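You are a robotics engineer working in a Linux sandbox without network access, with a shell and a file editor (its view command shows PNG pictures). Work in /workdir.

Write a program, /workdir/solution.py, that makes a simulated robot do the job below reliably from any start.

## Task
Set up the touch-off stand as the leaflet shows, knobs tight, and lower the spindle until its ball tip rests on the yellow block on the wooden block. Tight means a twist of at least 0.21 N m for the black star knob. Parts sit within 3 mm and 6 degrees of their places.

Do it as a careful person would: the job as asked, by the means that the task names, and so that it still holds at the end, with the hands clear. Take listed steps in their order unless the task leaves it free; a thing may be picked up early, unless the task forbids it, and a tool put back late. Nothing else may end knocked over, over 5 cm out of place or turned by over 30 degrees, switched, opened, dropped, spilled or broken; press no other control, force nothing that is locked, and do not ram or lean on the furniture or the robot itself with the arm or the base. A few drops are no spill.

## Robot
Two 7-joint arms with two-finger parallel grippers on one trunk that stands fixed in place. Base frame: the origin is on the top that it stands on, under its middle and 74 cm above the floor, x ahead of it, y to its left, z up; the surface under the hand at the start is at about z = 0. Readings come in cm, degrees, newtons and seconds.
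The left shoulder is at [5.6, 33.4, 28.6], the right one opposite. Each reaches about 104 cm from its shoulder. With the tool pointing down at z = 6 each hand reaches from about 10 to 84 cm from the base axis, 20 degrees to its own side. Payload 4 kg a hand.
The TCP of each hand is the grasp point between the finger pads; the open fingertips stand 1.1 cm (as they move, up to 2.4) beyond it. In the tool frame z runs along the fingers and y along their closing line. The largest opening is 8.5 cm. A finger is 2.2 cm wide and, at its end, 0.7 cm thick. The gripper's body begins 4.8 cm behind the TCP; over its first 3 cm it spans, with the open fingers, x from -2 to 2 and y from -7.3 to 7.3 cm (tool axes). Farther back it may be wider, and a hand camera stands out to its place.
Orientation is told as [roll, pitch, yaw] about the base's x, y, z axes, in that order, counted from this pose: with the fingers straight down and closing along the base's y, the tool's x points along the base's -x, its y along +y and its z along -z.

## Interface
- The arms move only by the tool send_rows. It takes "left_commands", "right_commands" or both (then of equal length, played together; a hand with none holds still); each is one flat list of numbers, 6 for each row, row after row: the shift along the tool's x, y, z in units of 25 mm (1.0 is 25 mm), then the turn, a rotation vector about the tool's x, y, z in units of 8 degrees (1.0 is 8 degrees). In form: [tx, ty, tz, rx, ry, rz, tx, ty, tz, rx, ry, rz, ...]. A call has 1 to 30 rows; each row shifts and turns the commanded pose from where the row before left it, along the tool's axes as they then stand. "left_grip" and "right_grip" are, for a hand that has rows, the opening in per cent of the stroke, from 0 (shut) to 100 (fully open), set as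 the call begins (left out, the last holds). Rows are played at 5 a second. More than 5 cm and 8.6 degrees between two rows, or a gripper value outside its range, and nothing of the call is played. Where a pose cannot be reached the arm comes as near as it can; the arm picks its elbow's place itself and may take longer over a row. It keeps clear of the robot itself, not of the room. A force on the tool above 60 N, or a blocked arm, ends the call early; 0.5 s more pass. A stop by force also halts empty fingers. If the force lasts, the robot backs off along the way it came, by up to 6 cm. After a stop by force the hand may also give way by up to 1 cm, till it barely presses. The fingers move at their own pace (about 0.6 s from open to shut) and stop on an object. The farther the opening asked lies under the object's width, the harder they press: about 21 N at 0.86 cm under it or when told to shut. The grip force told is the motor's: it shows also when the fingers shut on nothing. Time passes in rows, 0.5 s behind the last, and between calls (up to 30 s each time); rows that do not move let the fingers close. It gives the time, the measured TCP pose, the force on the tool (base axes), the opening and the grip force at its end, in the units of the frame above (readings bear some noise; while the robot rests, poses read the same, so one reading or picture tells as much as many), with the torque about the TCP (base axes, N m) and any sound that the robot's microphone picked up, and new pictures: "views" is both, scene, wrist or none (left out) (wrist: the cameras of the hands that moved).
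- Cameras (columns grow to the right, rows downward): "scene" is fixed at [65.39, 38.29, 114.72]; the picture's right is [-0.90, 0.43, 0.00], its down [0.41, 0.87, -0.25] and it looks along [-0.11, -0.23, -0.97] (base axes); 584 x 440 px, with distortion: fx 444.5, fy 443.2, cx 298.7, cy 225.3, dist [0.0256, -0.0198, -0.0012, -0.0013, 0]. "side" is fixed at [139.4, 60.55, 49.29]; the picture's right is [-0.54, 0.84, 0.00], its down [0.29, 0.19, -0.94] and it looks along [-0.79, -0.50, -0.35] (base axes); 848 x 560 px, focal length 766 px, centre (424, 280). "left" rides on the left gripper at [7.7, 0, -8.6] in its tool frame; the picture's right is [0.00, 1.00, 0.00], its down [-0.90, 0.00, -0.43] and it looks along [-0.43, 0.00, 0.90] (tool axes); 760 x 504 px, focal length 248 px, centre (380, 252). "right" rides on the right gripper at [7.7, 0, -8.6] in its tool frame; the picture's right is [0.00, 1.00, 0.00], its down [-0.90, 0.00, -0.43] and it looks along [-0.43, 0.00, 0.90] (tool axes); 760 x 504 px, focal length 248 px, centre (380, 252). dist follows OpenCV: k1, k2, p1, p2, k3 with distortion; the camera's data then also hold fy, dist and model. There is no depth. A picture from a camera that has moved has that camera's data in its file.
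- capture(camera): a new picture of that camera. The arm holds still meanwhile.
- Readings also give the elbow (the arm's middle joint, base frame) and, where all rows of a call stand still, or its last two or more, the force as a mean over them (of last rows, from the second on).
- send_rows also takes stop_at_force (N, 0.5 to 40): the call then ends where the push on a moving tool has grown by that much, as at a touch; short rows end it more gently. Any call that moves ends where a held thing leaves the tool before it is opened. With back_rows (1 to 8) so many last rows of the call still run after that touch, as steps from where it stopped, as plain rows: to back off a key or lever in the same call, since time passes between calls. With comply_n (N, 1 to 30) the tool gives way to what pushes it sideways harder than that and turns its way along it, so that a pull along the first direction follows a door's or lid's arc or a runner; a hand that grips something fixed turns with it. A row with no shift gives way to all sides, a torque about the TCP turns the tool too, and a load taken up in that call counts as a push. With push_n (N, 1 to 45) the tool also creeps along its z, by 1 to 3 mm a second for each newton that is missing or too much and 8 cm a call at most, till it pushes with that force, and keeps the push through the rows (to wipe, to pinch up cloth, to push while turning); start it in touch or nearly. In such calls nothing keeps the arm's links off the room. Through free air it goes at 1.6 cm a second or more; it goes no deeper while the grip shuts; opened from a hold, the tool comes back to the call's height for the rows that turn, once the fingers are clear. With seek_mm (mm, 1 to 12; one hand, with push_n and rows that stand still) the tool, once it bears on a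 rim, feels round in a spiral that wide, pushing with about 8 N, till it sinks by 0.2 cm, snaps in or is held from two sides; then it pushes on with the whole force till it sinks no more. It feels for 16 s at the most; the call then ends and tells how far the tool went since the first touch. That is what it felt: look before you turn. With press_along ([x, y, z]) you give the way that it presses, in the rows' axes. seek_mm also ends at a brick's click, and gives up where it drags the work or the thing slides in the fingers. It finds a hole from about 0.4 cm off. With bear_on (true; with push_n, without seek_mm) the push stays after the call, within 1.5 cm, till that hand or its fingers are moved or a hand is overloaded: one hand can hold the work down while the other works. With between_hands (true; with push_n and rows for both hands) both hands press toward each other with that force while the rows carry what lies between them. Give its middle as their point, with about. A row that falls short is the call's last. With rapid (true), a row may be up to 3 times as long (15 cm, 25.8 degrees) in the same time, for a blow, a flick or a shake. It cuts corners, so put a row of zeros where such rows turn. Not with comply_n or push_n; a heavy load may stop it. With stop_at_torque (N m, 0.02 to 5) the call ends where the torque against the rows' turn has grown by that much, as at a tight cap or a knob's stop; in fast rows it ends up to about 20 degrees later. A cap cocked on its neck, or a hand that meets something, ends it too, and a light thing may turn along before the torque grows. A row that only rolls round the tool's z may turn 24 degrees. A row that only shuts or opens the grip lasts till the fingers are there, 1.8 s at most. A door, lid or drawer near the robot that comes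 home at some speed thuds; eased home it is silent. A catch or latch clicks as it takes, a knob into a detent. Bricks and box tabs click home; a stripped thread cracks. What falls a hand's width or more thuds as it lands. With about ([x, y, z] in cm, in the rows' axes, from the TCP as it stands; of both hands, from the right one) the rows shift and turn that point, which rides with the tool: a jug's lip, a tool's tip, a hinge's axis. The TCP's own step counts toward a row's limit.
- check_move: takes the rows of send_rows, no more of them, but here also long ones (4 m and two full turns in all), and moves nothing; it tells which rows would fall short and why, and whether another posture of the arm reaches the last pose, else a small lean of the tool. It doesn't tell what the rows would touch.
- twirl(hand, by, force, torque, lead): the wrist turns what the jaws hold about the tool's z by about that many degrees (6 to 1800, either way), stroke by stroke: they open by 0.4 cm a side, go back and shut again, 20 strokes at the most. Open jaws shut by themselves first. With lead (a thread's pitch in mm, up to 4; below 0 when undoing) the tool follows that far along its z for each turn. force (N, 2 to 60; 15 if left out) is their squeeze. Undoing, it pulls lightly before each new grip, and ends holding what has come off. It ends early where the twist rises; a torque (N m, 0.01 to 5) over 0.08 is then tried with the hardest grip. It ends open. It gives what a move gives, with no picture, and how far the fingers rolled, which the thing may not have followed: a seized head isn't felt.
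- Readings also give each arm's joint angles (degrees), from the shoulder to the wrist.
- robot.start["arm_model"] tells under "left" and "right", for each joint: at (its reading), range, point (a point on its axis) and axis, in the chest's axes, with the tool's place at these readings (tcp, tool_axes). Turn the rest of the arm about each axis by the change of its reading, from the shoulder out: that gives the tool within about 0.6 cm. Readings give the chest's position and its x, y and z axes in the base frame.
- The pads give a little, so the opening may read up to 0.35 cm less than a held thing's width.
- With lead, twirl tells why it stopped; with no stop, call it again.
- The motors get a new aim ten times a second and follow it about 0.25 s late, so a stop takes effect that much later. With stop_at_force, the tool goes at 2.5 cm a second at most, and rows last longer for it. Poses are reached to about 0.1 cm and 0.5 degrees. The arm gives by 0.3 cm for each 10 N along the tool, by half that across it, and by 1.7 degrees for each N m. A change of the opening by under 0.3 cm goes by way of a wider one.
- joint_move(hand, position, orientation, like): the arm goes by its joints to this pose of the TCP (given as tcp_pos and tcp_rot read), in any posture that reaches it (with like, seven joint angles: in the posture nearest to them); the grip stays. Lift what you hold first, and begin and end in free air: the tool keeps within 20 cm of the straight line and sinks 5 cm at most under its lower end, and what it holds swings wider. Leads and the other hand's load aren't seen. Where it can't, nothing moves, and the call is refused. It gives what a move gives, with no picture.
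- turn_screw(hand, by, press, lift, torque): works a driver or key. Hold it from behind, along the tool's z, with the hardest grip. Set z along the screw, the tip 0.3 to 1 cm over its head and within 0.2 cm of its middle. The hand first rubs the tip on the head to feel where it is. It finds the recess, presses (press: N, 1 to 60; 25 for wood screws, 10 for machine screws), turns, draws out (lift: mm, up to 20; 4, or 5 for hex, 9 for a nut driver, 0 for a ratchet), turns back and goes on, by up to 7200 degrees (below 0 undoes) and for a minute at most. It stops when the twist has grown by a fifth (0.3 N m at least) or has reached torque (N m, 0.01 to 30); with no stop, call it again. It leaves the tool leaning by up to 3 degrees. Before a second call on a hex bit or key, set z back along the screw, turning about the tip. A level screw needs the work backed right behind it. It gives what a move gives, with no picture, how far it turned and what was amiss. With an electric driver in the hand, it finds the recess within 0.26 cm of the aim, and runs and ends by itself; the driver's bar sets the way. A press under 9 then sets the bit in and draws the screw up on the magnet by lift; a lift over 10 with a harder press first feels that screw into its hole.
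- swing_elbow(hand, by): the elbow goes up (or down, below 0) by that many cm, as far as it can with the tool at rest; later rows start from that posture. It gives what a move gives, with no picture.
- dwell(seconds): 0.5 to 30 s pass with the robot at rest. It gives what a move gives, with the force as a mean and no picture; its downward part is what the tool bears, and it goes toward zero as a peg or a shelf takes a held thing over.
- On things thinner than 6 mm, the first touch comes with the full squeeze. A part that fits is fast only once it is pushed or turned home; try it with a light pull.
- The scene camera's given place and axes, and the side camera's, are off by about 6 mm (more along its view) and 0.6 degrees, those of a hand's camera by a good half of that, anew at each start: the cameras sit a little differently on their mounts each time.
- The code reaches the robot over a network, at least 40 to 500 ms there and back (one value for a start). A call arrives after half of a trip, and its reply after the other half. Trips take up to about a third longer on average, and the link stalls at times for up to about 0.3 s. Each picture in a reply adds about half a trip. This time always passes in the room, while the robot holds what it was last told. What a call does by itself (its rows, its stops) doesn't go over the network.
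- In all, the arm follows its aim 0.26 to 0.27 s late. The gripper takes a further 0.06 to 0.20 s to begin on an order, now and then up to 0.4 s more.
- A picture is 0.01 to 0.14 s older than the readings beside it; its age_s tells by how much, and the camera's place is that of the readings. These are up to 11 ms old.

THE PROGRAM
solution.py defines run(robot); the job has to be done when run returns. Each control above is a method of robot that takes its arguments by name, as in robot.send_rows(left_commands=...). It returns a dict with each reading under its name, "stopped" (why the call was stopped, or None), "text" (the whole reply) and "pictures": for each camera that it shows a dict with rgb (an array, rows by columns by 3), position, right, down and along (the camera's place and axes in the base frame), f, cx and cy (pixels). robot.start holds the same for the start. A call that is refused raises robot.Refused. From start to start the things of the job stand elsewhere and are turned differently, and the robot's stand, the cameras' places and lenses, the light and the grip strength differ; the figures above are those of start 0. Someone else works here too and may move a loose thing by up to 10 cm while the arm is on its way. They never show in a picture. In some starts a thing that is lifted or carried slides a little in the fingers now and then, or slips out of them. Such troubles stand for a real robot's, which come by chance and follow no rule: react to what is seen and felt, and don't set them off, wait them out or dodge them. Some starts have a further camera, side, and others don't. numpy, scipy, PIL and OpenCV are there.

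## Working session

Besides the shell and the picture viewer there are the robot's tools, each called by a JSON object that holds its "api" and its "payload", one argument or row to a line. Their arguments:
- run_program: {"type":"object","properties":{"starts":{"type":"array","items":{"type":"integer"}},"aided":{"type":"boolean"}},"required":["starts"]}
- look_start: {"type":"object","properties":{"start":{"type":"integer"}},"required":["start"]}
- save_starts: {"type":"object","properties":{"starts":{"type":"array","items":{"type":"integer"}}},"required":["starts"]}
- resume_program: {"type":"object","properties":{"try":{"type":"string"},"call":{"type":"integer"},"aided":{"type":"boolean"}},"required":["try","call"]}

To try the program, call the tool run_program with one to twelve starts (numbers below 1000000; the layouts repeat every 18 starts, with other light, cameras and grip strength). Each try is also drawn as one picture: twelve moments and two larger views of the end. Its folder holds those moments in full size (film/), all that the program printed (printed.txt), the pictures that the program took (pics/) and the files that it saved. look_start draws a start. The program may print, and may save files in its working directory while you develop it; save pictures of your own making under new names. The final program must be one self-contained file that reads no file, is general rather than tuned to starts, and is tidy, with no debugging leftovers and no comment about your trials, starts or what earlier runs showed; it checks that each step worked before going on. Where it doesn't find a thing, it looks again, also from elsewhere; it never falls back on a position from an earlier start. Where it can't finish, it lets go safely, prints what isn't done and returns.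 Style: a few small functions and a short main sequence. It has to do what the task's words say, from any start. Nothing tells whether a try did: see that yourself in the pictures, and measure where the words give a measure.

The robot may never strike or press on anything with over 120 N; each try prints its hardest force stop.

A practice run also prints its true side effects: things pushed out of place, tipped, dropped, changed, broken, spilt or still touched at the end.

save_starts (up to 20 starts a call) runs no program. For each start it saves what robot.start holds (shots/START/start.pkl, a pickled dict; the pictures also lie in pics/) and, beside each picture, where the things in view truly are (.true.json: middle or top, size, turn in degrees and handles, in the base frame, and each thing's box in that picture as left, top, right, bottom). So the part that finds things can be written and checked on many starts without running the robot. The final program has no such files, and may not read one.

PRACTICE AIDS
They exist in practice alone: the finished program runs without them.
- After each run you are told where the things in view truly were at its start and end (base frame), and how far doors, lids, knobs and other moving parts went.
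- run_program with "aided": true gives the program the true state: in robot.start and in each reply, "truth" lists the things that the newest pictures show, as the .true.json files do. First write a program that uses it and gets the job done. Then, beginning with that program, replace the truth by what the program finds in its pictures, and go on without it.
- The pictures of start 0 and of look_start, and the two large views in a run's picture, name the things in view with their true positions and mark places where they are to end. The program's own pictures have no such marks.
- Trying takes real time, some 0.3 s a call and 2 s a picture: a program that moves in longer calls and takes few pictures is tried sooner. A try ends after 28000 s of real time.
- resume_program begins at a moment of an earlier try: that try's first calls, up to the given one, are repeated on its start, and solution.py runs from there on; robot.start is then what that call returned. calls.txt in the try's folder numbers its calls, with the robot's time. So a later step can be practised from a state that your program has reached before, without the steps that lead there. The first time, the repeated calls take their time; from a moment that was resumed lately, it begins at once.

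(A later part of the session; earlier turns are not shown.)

```bash
cd /workdir; python3 -c "
import pickle,cv2,numpy as np,json
ims=[]
for i in range(18):
    s=pickle.load(open(f'shots/{i}/start.pkl','rb'))
    p=s['pictures']
    im=p['side']['rgb'][:,:,::-1].copy()
    im=cv2.resize(im,(636,420),interpolation=cv2.INTER_AREA)
    cv2.putText(im,str(i),(5,30),0,1,(0,0,255),2)
    ims.append(im)
    for c in p:
        for t in json.load(open(f'shots/{i}/pics/000_{c}.true.json'))['things']:
            if 'leaflet' in t['name']: b=t['box']; print(i,c,b[2]-b[0],b[3]-b[1],end=' | ')
    print()
for k in range(2):
    cv2.imwrite(f'tmp/m{k}.png',np.vstack([np.hstack(ims[k*9+r*3:k*9+r*3+3]) for r in range(3)]))
"
```

```text
0 scene 191 144 | 0 right 182 297 | 0 left 218 349 | 0 side 274 238 | 
1 scene 189 169 | 1 right 376 392 | 1 left 189 334 | 1 side 277 239 | 
2 scene 192 170 | 2 right 261 391 | 2 left 185 336 | 2 side 223 222 | 
3 scene 224 221 | 3 right 229 315 | 3 left 168 268 | 3 side 217 189 | 
4 scene 227 239 | 4 right 92 240 | 4 left 236 310 | 4 side 299 269 | 
5 scene 168 185 | 5 right 203 291 | 5 left 357 385 | 5 side 269 224 | 
6 scene 201 119 | 6 right 227 312 | 6 left 297 397 | 6 side 247 228 | 
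7 scene 216 196 | 7 right 213 302 | 7 left 229 381 | 7 side 201 186 | 
8 scene 195 157 | 8 right 287 275 | 8 left 184 233 | 8 side 300 279 | 
9 scene 202 200 | 9 right 347 235 | 9 left 353 214 | 9 side 171 264 | 
10 scene 189 117 | 10 right 395 397 | 10 left 182 335 | 10 side 243 216 | 
11 scene 189 165 | 11 right 423 228 | 11 left 330 227 | 11 side 194 292 | 
12 scene 155 172 | 12 right 249 315 | 12 left 143 324 | 12 side 278 248 | 
13 scene 168 181 | 13 right 401 211 | 13 left 302 216 | 13 side 205 163 | 
14 scene 218 108 | 14 right 282 181 | 14 left 513 270 | 14 side 147 249 | 
15 scene 91 153 | 15 right 418 199 | 15 left 332 252 | 15 side 239 241 | 
16 scene 235 213 | 16 right 228 347 | 16 left 370 381 | 16 side 267 234 | 
17 scene 235 185 | 17 right 284 403 | 17 left 60 165 | 17 side 286 245 | 
```

View /workdir/tmp/m0.png

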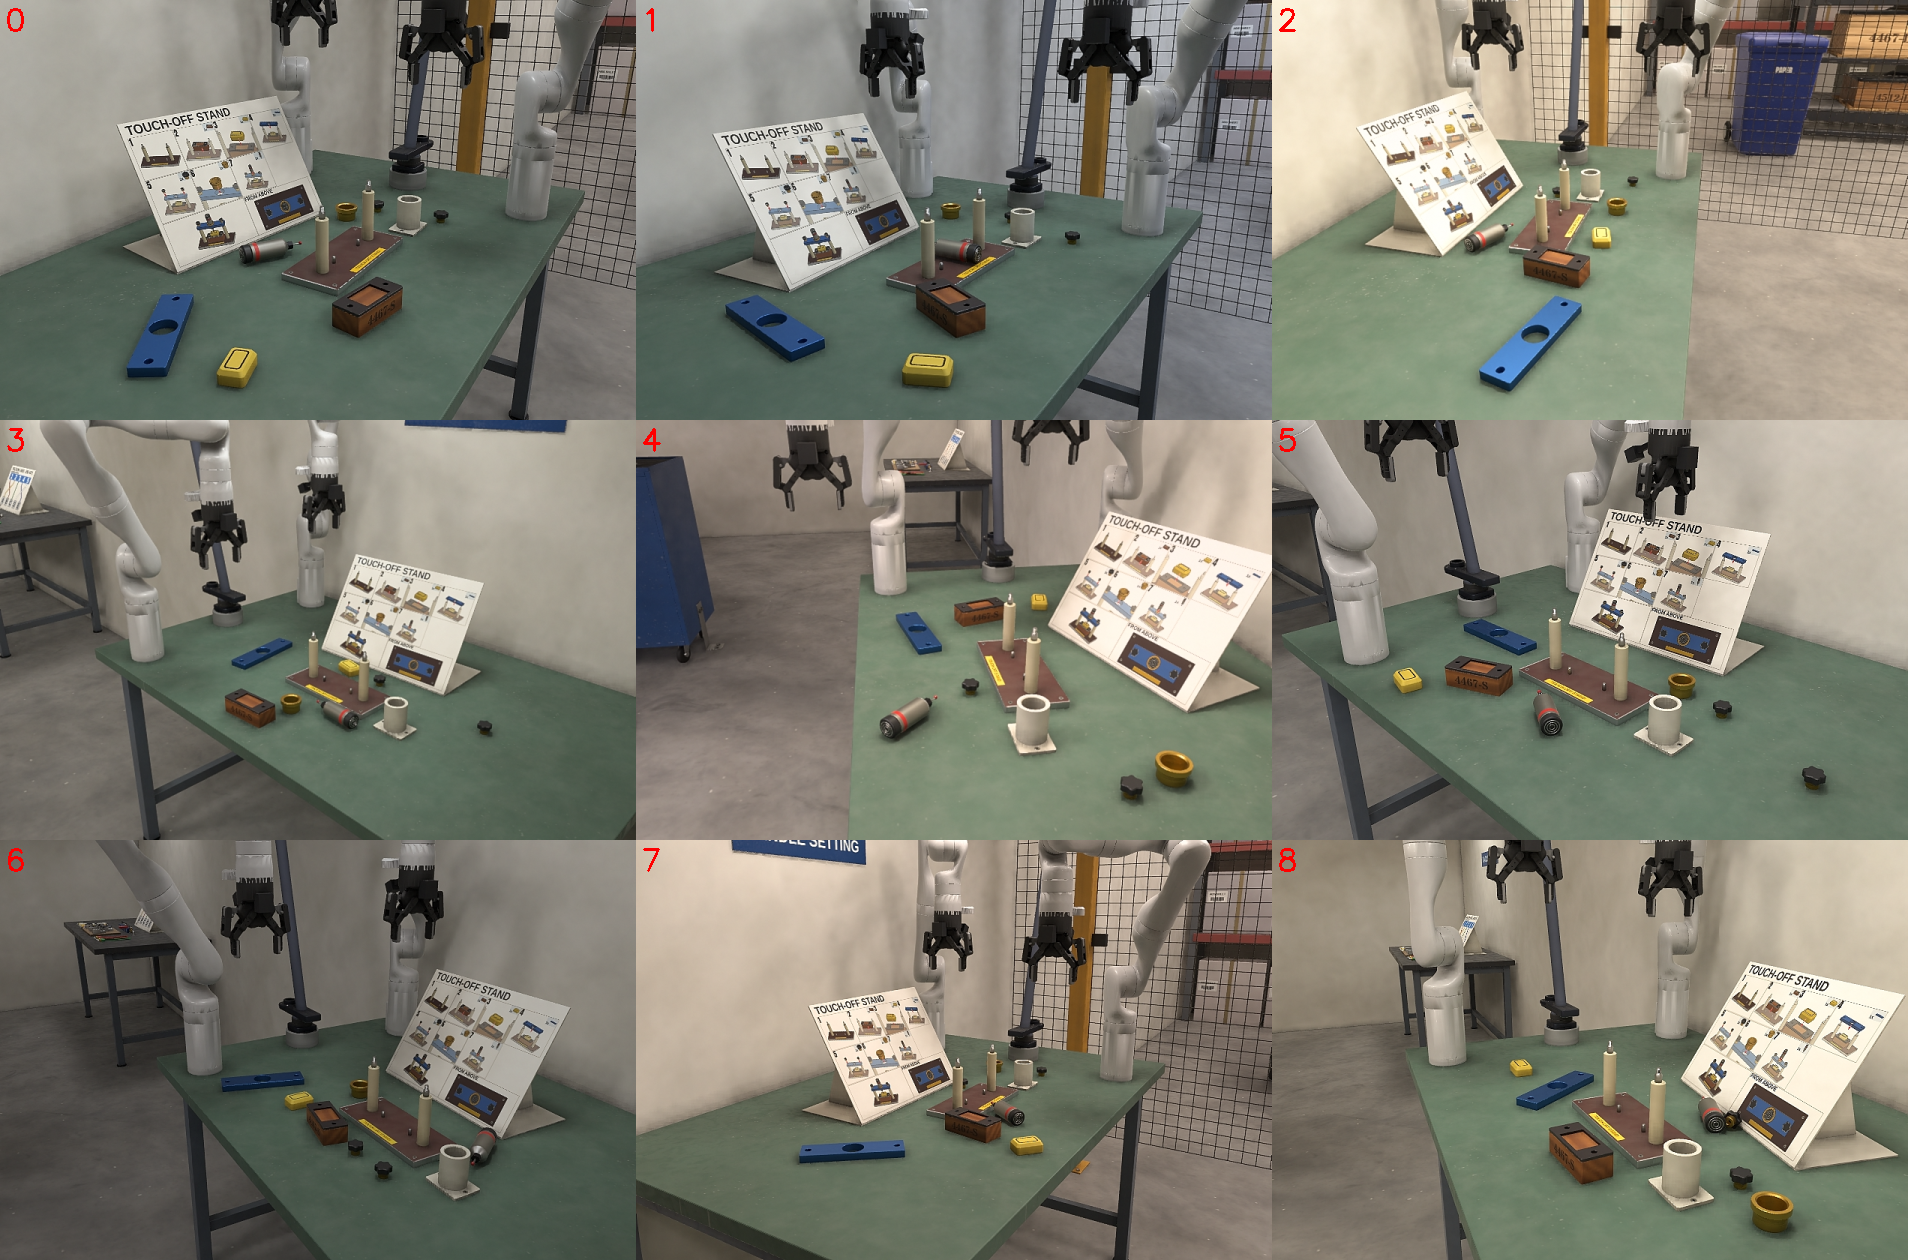

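View /workdir/tmp/m1.png

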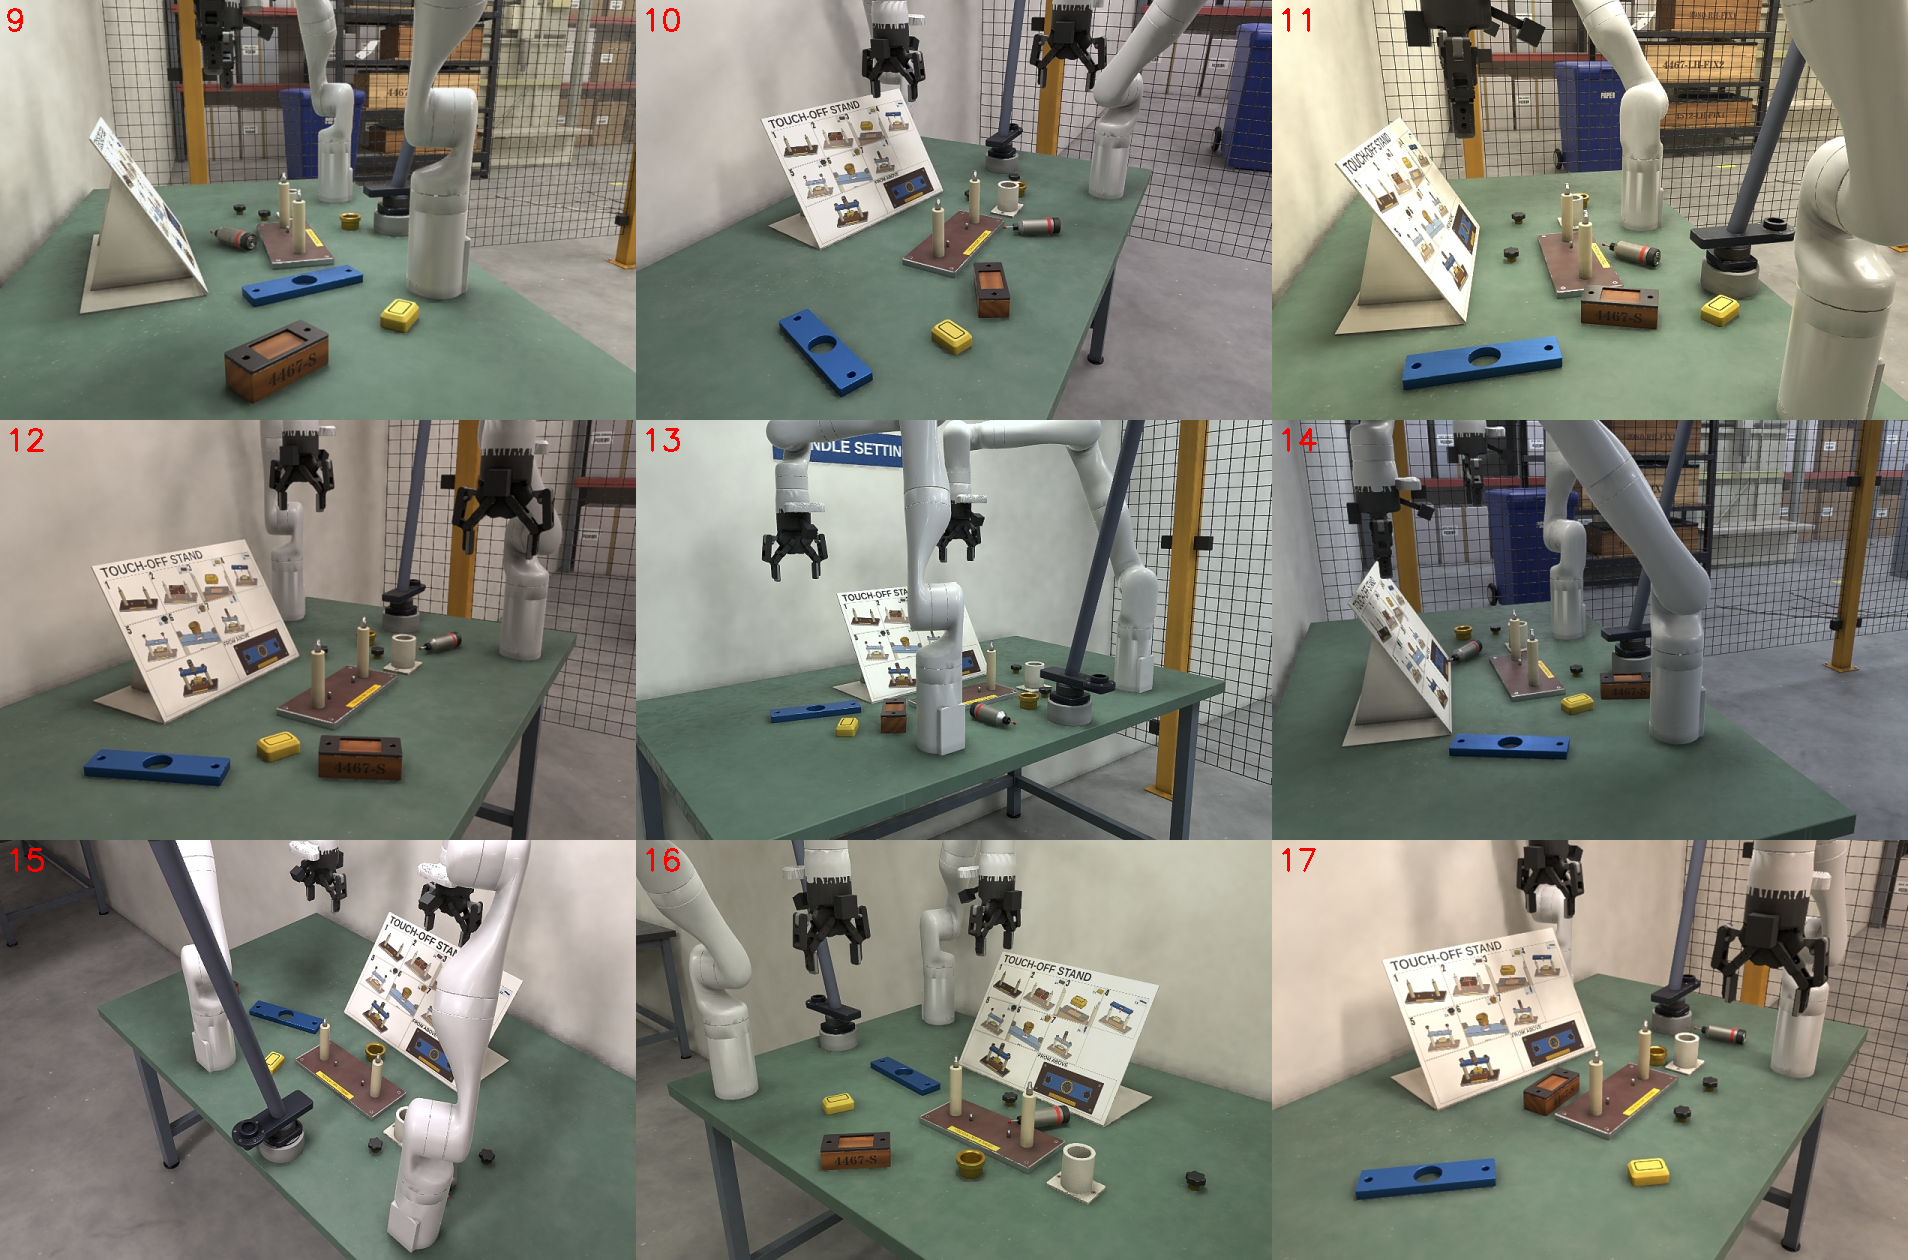

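```bash
cd /workdir
cat > lib0.py <<'E'
import numpy as np, pickle
from scipy.spatial.transform import Rotation as Rot
R0=np.diag([-1.,1,-1])
def unit(v): v=np.array(v,float); return v/np.linalg.norm(v)
def R_of(rpy): return Rot.from_euler('xyz',rpy,degrees=True).as_matrix()@R0
def rpy_of(R): return Rot.from_matrix(R@R0).as_euler('xyz',degrees=True)
CAM_P=np.array([7.7,0,-8.6]); CAM_R=np.array([[0,1,0],[-.9022,0,-.4312],[-.4312,0,.9022]]).T
class Bot:
    def __init__(s,robot): s.r=robot; s.s=robot.start; s.log=[]
    def pose(s,h): return np.array(s.s[h+'_tcp_pos']),R_of(s.s[h+'_tcp_rot'])
    def rows(s,p0,R0_,p,R,step=3.5,ang=7.5):
        rv=Rot.from_matrix(R0_.T@R).as_rotvec()
        n=max(1,int(np.ceil(max(np.linalg.norm(p-p0)/step,np.degrees(np.linalg.norm(rv))/ang))))
        out=[];Rc=R0_
        for i in range(n):
            out.append(list(Rc.T@(p-p0)/n/2.5)+list(np.degrees(rv)/n/8))
            Rc=Rc@Rot.from_rotvec(rv/n).as_matrix()
        return out
    def go(s,h,p,R=None,grip=None,step=3.5,**kw):
        p0,Rc=s.pose(h); R=Rc if R is None else R; p=np.array(p,float)
        rows=s.rows(p0,Rc,p,R,step)
        if grip is not None: kw[h+'_grip']=grip
        for i in range(0,len(rows),30):
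            s.s=s.r.send_rows(**{h+'_commands':[float(x) for r in rows[i:i+30] for x in r]},**kw)
            if s.s['stopped']: print('STOP',s.s['stopped']); break
        p1,R1=s.pose(h)
        print(h,'go',p.round(2),'err',(p1-p).round(2),np.degrees(Rot.from_matrix(R1@R.T).as_rotvec()).round(2),'q',s.s[h+'_joint angles'],'F',s.s[h+'_contact_force'],'t',s.s['clock'])
    def jgo(s,h,p,R,like=None):
        kw={} if like is None else {'like':[float(x) for x in like]}
        s.s=s.r.joint_move(hand=h,position=[float(x) for x in p],orientation=[float(x) for x in rpy_of(R)],**kw)
        p1,R1=s.pose(h)
        print(h,'jgo',np.round(p,2),'err',(p1-p).round(2),np.degrees(Rot.from_matrix(R1@R.T).as_rotvec()).round(2),'q',s.s[h+'_joint angles'],'t',s.s['clock'])
    def snap(s,c,tag=''):
        r=s.r.capture(camera=c)
        s.log.append((tag,c,r['pictures'][c],{k:v for k,v in s.s.items() if k not in('pictures',)},r.get('truth')))
        return r
    def save(s): pickle.dump(s.log,open('log.pkl','wb'))
def cam_pose(eye,along,down):
    z=unit(along); x=unit(np.cross(down,z)); y=np.cross(z,x)
    R=np.array([x,y,z]).T@CAM_R.T
    u,_,v=np.linalg.svd(R); R=u@v
    return np.array(eye)-R@CAM_P,R
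def down(yaw): return R_of([0,0,yaw])
E
cat > solution.py <<'E'
import sys; sys.path.insert(0,'/workdir')
from lib0 import *
def run(robot):
    b=Bot(robot)
    print(robot.start.keys())
    r=b.snap('scene'); print(r.keys()); print(r['text']); print(r.get('truth'))
    b.go('right',[30,-35,50])
    yaw=np.radians(171); u=np.array([np.cos(yaw),np.sin(yaw),0]); f=np.array([np.sin(yaw),-np.cos(yaw),0])
    n=unit(f*0.88+np.array([0,0,.47])); up=np.cross(n,u)
    c=np.array([49.7,-20.5,13.3])+f*2.5
    for a,h,d in [(0,0,26),(-11,4,17),(0,4,17),(11,4,17),(11,-2,19),(-11,-2,19)]:
        p,R=cam_pose(c+u*a+up*h+n*d,-n*0.97-up*0.25,[0,0,-1])
        if a==0 and h==0: b.go('left',p+[0,0,10],R)
        b.go('left',p,R)
        b.snap('left')
    print(b.s['text'])
    b.save()
E
```

```text
(no output)
```

{"api": "run_program", "payload": {
  "starts": [0],
  "aided": true
}}

```text
start 0: the program ran to its end; ended at 18 s after 15 calls; force stops 2, the hardest at 60 N; side effects: none; picture: runs/002_start0/film.png
truly, at the start (base frame, cm): small wooden block middle [66.4, 23.0, 2.1], turned -9.0 degrees; yellow setting block middle [89.2, 14.8, 1.2], turned 20.0 degrees; blue bridge middle [87.8, -1.0, 0.8], turned 34.0 degrees; brass guide bushing middle [30.4, -1.8, 1.6], turned 175.0 degrees; bench spindle middle [56.2, -3.8, 1.8], turned -120.0 degrees; black star knob middle [22.3, 2.2, 1.2], turned 134.0 degrees; black star knob middle [21.0, 17.7, 1.2], turned 110.0 degrees; touch-off leaflet middle [49.7, -20.5, 13.3], turned 171.0 degrees
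truly, at the end (base frame, cm): small wooden block middle [66.4, 23.0, 2.1], turned -9.0 degrees; yellow setting block middle [89.2, 14.8, 1.2], turned 20.0 degrees; blue bridge middle [87.8, -1.0, 0.8], turned 34.0 degrees; brass guide bushing middle [30.4, -1.8, 1.6], turned 175.0 degrees; bench spindle middle [56.2, -3.8, 1.8], turned -120.0 degrees; black star knob middle [22.3, 2.2, 1.2], turned 134.0 degrees; black star knob middle [21.0, 17.7, 1.2], turned 110.0 degrees; touch-off leaflet middle [49.7, -20.5, 13.3], turned 171.0 degrees
4  -1.5 ] q [37.6, -9.9, 32.8, 78.7, 5.4, 109.9, 175.2] F [0.0, 0.2, 0.1] t 3.5
left go [52.74 -1.28 25.67] err [-0.05 -0.   -0.09] [-0.09  0.16  0.02] q [-28.8, 70.6, -72.1, 90.0, -13.5, 41.9, 96.4] F [0.0, -0.9, 1.0] t 7.0
left go [52.74 -1.28 15.67] err [0.21 0.18 0.06] [ 0.05 -0.25 -0.04] q [-28.0, 81.0, -68.2, 90.0, -9.1, 38.3, 103.6] F [-0.4, -0.6, -0.1] t 8.3
left go [ 62.07 -12.7   14.96] err [-0.03 -0.24  0.  ] [-0.02 -0.03 -0.1 ] q [-7.6, 84.9, -66.6, 61.0, -9.3, 47.0, 98.5] F [-0.8, -0.6, 0.6] t 10.4
left go [ 51.21 -10.98  14.96] err [-0.04  0.11  0.07] [-0.21  0.03 -0.1 ] q [-17.2, 83.0, -69.4, 89.5, -9.8, 28.1, 101.7] F [-0.2, -0.2, -0.1] t 12.3
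left go [40.34 -9.26 14.96] err [-0.02 -0.17 -0.04] [0.42 0.18 0.24] q [-22.1, 83.5, -71.7, 112.0, -9.1, 9.6, 102.7] F [-1.0, -0.1, 0.4] t 14.0
STOP stopped in row 2 (left hand): the force on the tool passed its limit at 60 N (the readings are from after the stop); the commanded pose is now the measured one
left go [41.06 -4.72 10.61] err [-0.29 -2.24  1.98] [-0.    0.06  0.31] q [-25.7, 86.7, -70.1, 112.0, -6.6, 11.9, 104.9] F [0.0, -0.2, 1.1] t 15.5
STOP stopped in row 7 (left hand): the force on the tool passed its limit at 60 N (the readings are from after the stop); the commanded pose is now the measured one
left go [62.79 -8.16 10.61] err [-7.98 -0.06  0.93] [ 1.52 -0.61  3.84] q [-19.5, 85.9, -68.5, 86.9, -5.6, 27.7, 100.7] F [0.1, -0.1, 0.2] t 17.7
clock: 17.7
left_tcp_pos: [54.81, -8.22, 11.54]
left_tcp_rot: [-1.3, 71.4, 83.6]
left_contact_force: [0.1, -0.1, 0.2]
left_moment: [0.0, -0.05, 0.04]
left_grip_width: 8.53
left_gripper_force: 0.1
left_joint angles: [-19.5, 85.9, -68.5, 86.9, -5.6, 27.7, 100.7]
left_elbow: [45.53, 47.75, 32.51]
right_tcp_pos: [30.3, -35.21, 49.61]
right_tcp_rot: [0.1, 0.5, -1.6]
right_contact_force: [0.3, -0.6, -0.7]
right_moment: [-0.02, 0.01, 0.0]
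right_grip_width: 8.53
right_gripper_force: 0.1
right_joint angles: [37.6, -9.7, 32.9, 78.8, 5.4, 109.8, 175.0]
right_elbow: [0.88, -37.76, 69.89]
left joints allow a turn about the tool's z of: [120.0, -320.0]
the right upper arm leant on something, up to 22 N
chest position: [0.0, 0.02, 28.58]
chest axes: [[1.0, -0.0001, 0.0001], [0.0001, 1.0, -0.0003], [-0.0001, 0.0003, 1.0]]
hardest press of base, trunk or arm so far: 125 N
stops so far: 3, the hardest at 60 N
stopped in row 7 (left hand): the force on the tool passed its limit at 60 N (the readings are from after the stop); the commanded pose is now the measured one
```

```bash
cd /workdir; ls -R runs/002_start0; head -c 3000 runs/002_start0/printed.txt; cat runs/002_start0/calls.txt | cut -c1-200
```

```text
runs/002_start0:
calls.txt
film
film.png
log.pkl
pics
printed.txt
solution.py

runs/002_start0/film:
00_0s.png
01_0s.png
02_0s.png
03_0s.png
04_7s.png
05_7s.png
06_12s.png
07_12s.png
08_18s.png
09_18s.png
10_18s.png
11_18s.png

runs/002_start0/pics:
000_left.json
000_left.png
000_right.json
000_right.png
000_scene.json
000_scene.png
000_side.json
000_side.png
001_scene.json
001_scene.png
006_left.json
006_left.png
008_left.json
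008_left.png
011_left.json
011_left.png
013_left.json
013_left.png
015_left.json
015_left.png
018_left.json
018_left.png
dict_keys(['stopped', 'text', 'clock', 'left_tcp_pos', 'left_tcp_rot', 'left_contact_force', 'left_moment', 'left_grip_width', 'left_gripper_force', 'left_joint angles', 'left_elbow', 'right_tcp_pos', 'right_tcp_rot', 'right_contact_force', 'right_moment', 'right_grip_width', 'right_gripper_force', 'right_joint angles', 'right_elbow', 'chest position', 'chest axes', 'truth', 'pictures', 'arm_model'])
dict_keys(['stopped', 'text', 'taken', 'truth', 'pictures'])
taken
[{'name': 'small wooden block', 'centre': [66.4, 23.0, 2.1], 'size': [12.0, 5.4, 4.1], 'yaw': -9.0, 'tilt': 0, 'foot_top_z': [0.0, 4.1]}, {'name': 'yellow setting block', 'centre': [89.2, 14.8, 1.2], 'size': [6.0, 4.0, 2.4], 'yaw': 20.0, 'tilt': 0, 'foot_top_z': [0.0, 2.4]}, {'name': 'blue bridge', 'centre': [87.8, -1.0, 0.8], 'size': [20.6, 5.4, 1.6], 'yaw': 34.0, 'tilt': 0, 'foot_top_z': [0.0, 1.6]}, {'name': 'brass guide bushing', 'centre': [30.4, -1.8, 1.6], 'size': [5.1, 5.1, 3.1], 'yaw': 175.0, 'tilt': 0, 'foot_top_z': [0.0, 3.1]}, {'name': 'bench spindle', 'centre': [56.2, -3.8, 1.8], 'size': [3.7, 3.7, 12.8], 'yaw': -120.0, 'tilt': 90, 'foot_top_z': [-0.7, 4.3]}, {'name': 'black star knob', 'centre': [22.3, 2.2, 1.2], 'size': [3.2, 3.0, 2.4], 'yaw': 134.0, 'tilt': 0, 'foot_top_z': [0.0, 2.4]}, {'name': 'black star knob', 'centre': [21.0, 17.7, 1.2], 'size': [3.2, 3.0, 2.4], 'yaw': 110.0, 'tilt': 0, 'foot_top_z': [0.0, 2.4]}, {'name': 'touch-off leaflet', 'centre': [49.7, -20.5, 13.3], 'size': [42.0, 19.3, 26.5], 'yaw': 171.0, 'tilt': 0, 'foot_top_z': [0.0, 26.5]}]
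STOP stopped in row 9 (right hand): the arm was blocked (upper arm on something outside); the commanded pose is now the measured one
right go [ 30. -35.  50.] err [ 0.2  -0.21 -0.23] [ 0.11  0.4  -1.5 ] q [37.6, -9.9, 32.8, 78.7, 5.4, 109.9, 175.2] F [0.0, 0.2, 0.1] t 3.5
left go [52.74 -1.28 25.67] err [-0.05 -0.   -0.09] [-0.09  0.16  0.02] q [-28.8, 70.6, -72.1, 90.0, -13.5, 41.9, 96.4] F [0.0, -0.9, 1.0] t 7.0
left go [52.74 -1.28 15.67] err [0.21 0.18 0.06] [ 0.05 -0.25 -0.04] q [-28.0, 81.0, -68.2, 90.0, -9.1, 38.3, 103.6] F [-0.4, -0.6, -0.1] t 8.3
left go [ 62.07 -12.7   14.96] err [-0.03 -0.24  0.  ] [-0.02 -0.03 -0.1 ] q [-7.6, 84.9, -66.6, 61.0, -9.3, 47.0, 98.5] F [-0.8, -0.6, 0.6] t 10.4
left go [ 51.21 -10.98  14.96] err [-0.04  0.11  0.07] [-0.21  0.03 -0.1 ] q [-17.2, 83.0, -69.4, 89.5, -9.8, 28.1, 101.7] F [-0.2, -0.2, -0.1] t 12.3
left go [40.34 -9.26 14.96] err [-0.02 -0.17 -0.04] [0.42 0.18 0.24] q [-22.1, 83.5, -71.7, 112.0, -9.1, 9.6, 102.7] F [-1.0, -0.1, 0.4] t 14.0
STOP stopped in row 2 (left hand): the force on the tool passed its limit at 60 N (the readings are from after the stop); the commanded pose is now the measured one
left go [41.06 -4.72 10.61] err [-0.29 -2.24  1.98] [-0.    0.06  0.31] q [-25.7, 86.7, -70.1, 112.0, -6.6, 11.9, 104.9] F [0.0, -0.2, 1.1] t 15.5
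STOP stopped in row 7 (left hand): the force on the tool passed its limit at 60 N (the readings are from after the stop); t1 0.2 s capture
2 3.5 s send_rows
3 7.0 s send_rows
4 8.3 s send_rows
5 8.4 s capture
6 10.4 s send_rows
7 10.6 s capture
8 12.3 s send_rows
9 12.5 s capture
10 14.0 s send_rows
11 14.2 s capture
12 15.5 s send_rows
13 15.6 s capture
14 17.7 s send_rows
15 17.8 s capture
```

View /workdir/runs/002_start0/film.png

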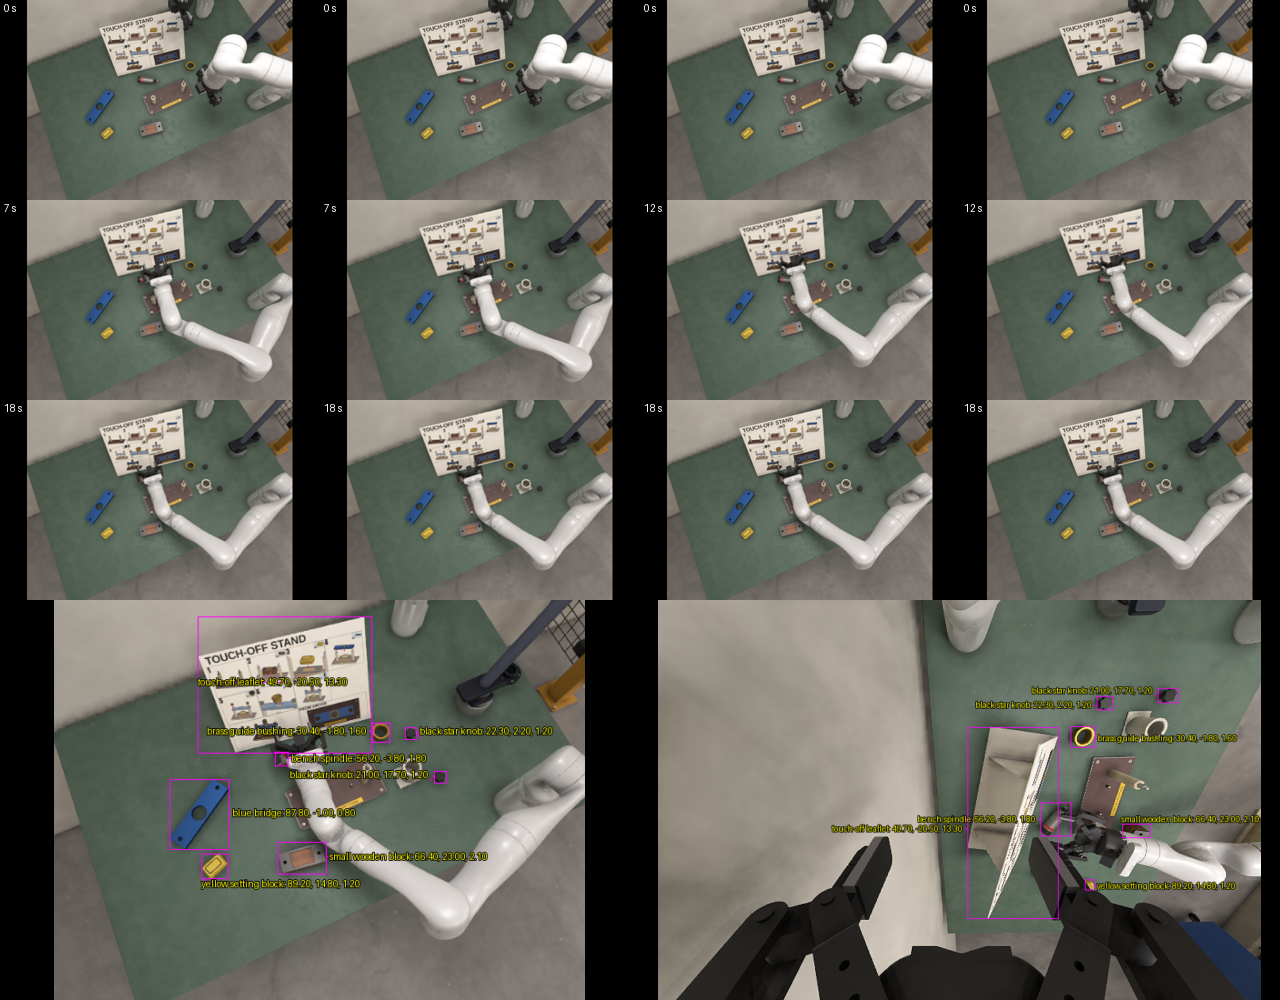

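```bash
cd /workdir; cat > tmp/rect.py <<'E'
import pickle,cv2,numpy as np,sys
sys.path.insert(0,'/workdir')
from lib0 import *
log=pickle.load(open('runs/002_start0/log.pkl','rb'))
ims=[cv2.resize(l[2]['rgb'][:400,:,::-1],None,fx=1.25,fy=1.25,interpolation=cv2.INTER_CUBIC) for l in log[1:5]]
cv2.imwrite('tmp/a.png',np.vstack([np.hstack(ims[:2]),np.hstack(ims[2:])]))
E
python3 tmp/rect.py
```

```text
(no output)
```

View /workdir/tmp/a.png

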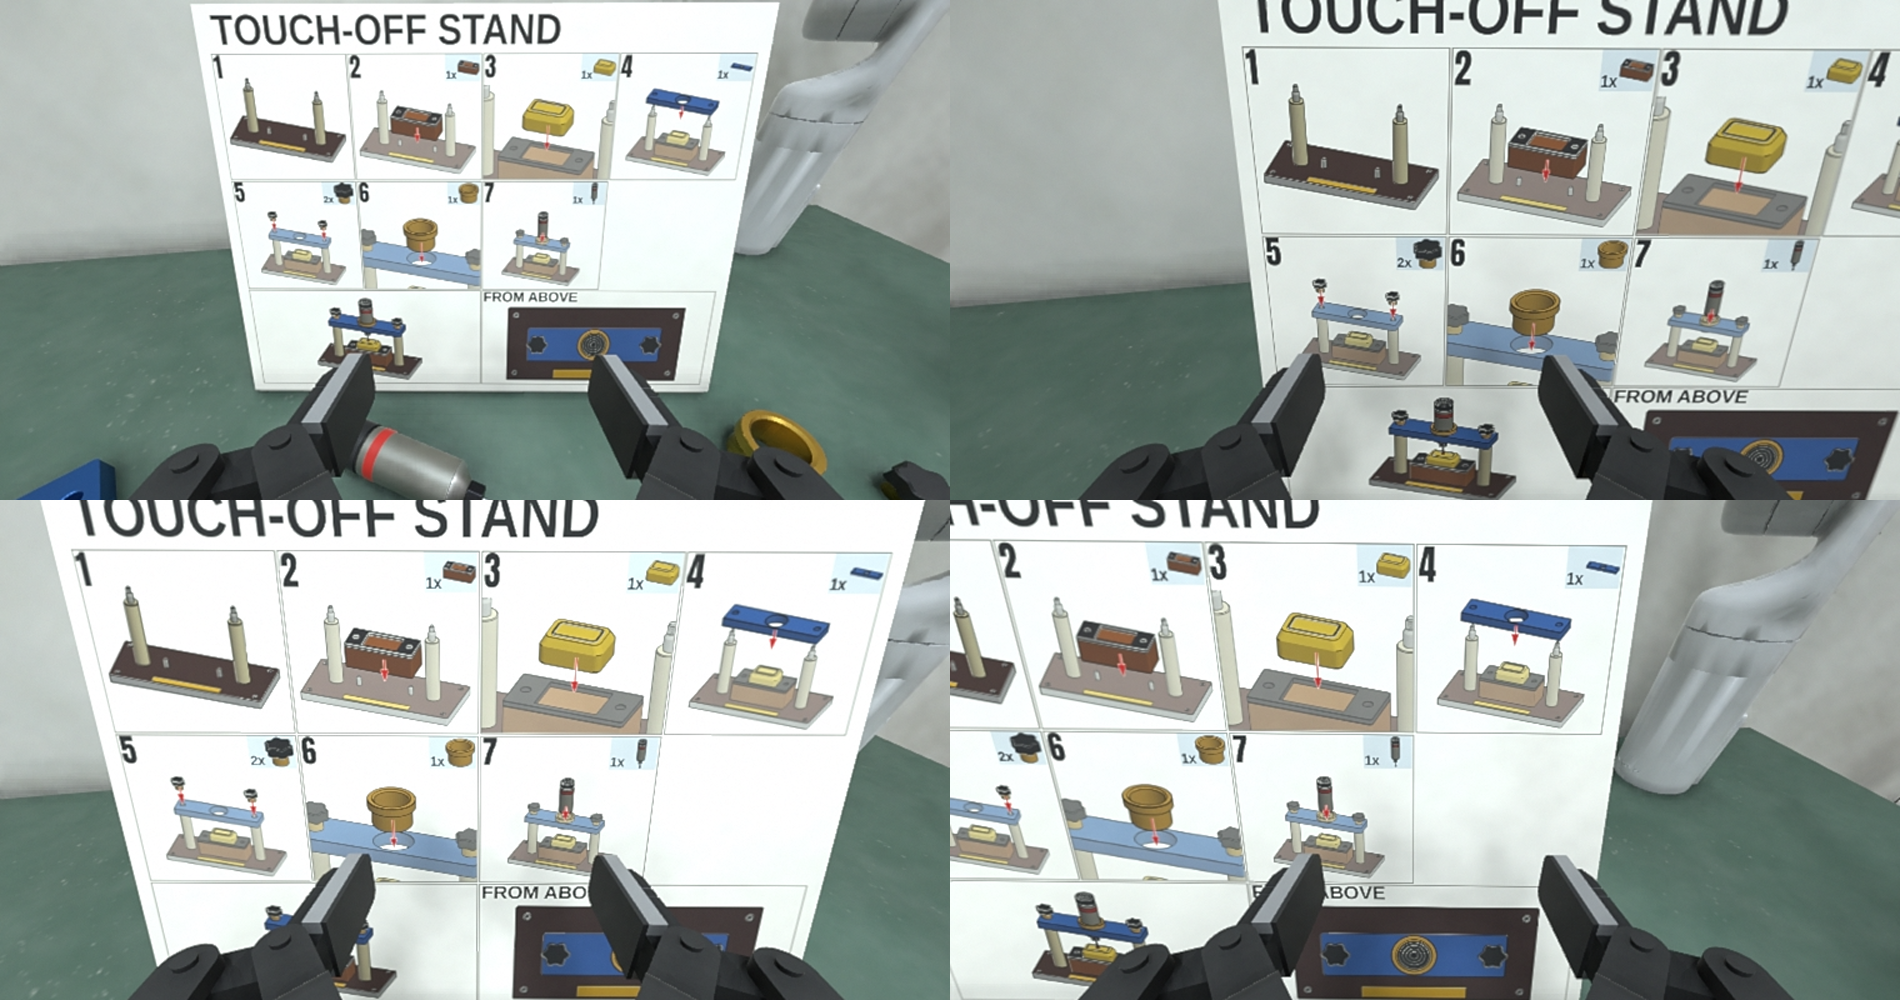

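```bash
cd /workdir
cat > tmp/pole.py <<'E'
import pickle,cv2,numpy as np
def proj(p,P):
    d=np.array(P,float)-p['position']; x=d@p['right']/(d@p['along']); y=d@p['down']/(d@p['along'])
    return np.c_[x*p['f']+p['cx'],y*p['f']+p['cy']]
out=[]
for i,c in [(11,'side'),(13,'side'),(15,'side'),(11,'scene')]:
    p=pickle.load(open(f'shots/{i}/start.pkl','rb'))['pictures'][c]
    im=p['rgb'][:,:,::-1].copy()
    for x in range(-40,21,10):
        a=proj(p,[[x,0,0],[x,0,90]]).astype(int); cv2.line(im,tuple(a[0]),tuple(a[1]),(0,0,255) if x==0 else (0,255,255),1)
    for z in range(0,91,10):
        a=proj(p,[[-40,0,z],[20,0,z]]).astype(int); cv2.line(im,tuple(a[0]),tuple(a[1]),(0,0,255) if z==0 else (0,255,255),1)
    out.append(cv2.resize(im,(848,560)))
cv2.imwrite('tmp/a.png',np.vstack([np.hstack(out[:2]),np.hstack(out[2:])]))
# plan views
out=[]
for i in range(18):
    p=pickle.load(open(f'shots/{i}/start.pkl','rb'))['pictures']['scene']
    X,Y=np.meshgrid(np.arange(-30,130,.5),np.arange(80,-80,-.5))
    uv=proj(p,np.c_[X.ravel(),Y.ravel(),0*X.ravel()]).astype(np.float32).reshape(*X.shape,2)
    im=cv2.remap(p['rgb'][:,:,::-1],uv[...,0],uv[...,1],1)
    for y in (-33,33): cv2.circle(im,(72,160-2*y),9,(0,0,255)); cv2.circle(im,(72,160-2*y),146,(0,255,255))
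    cv2.putText(im,str(i),(5,20),0,.7,(0,0,255),2)
    out.append(im)
cv2.imwrite('tmp/b.png',np.vstack([np.hstack(out[r*6:r*6+6]) for r in range(3)]))
E
python3 tmp/pole.py
```

```text
(no output)
```

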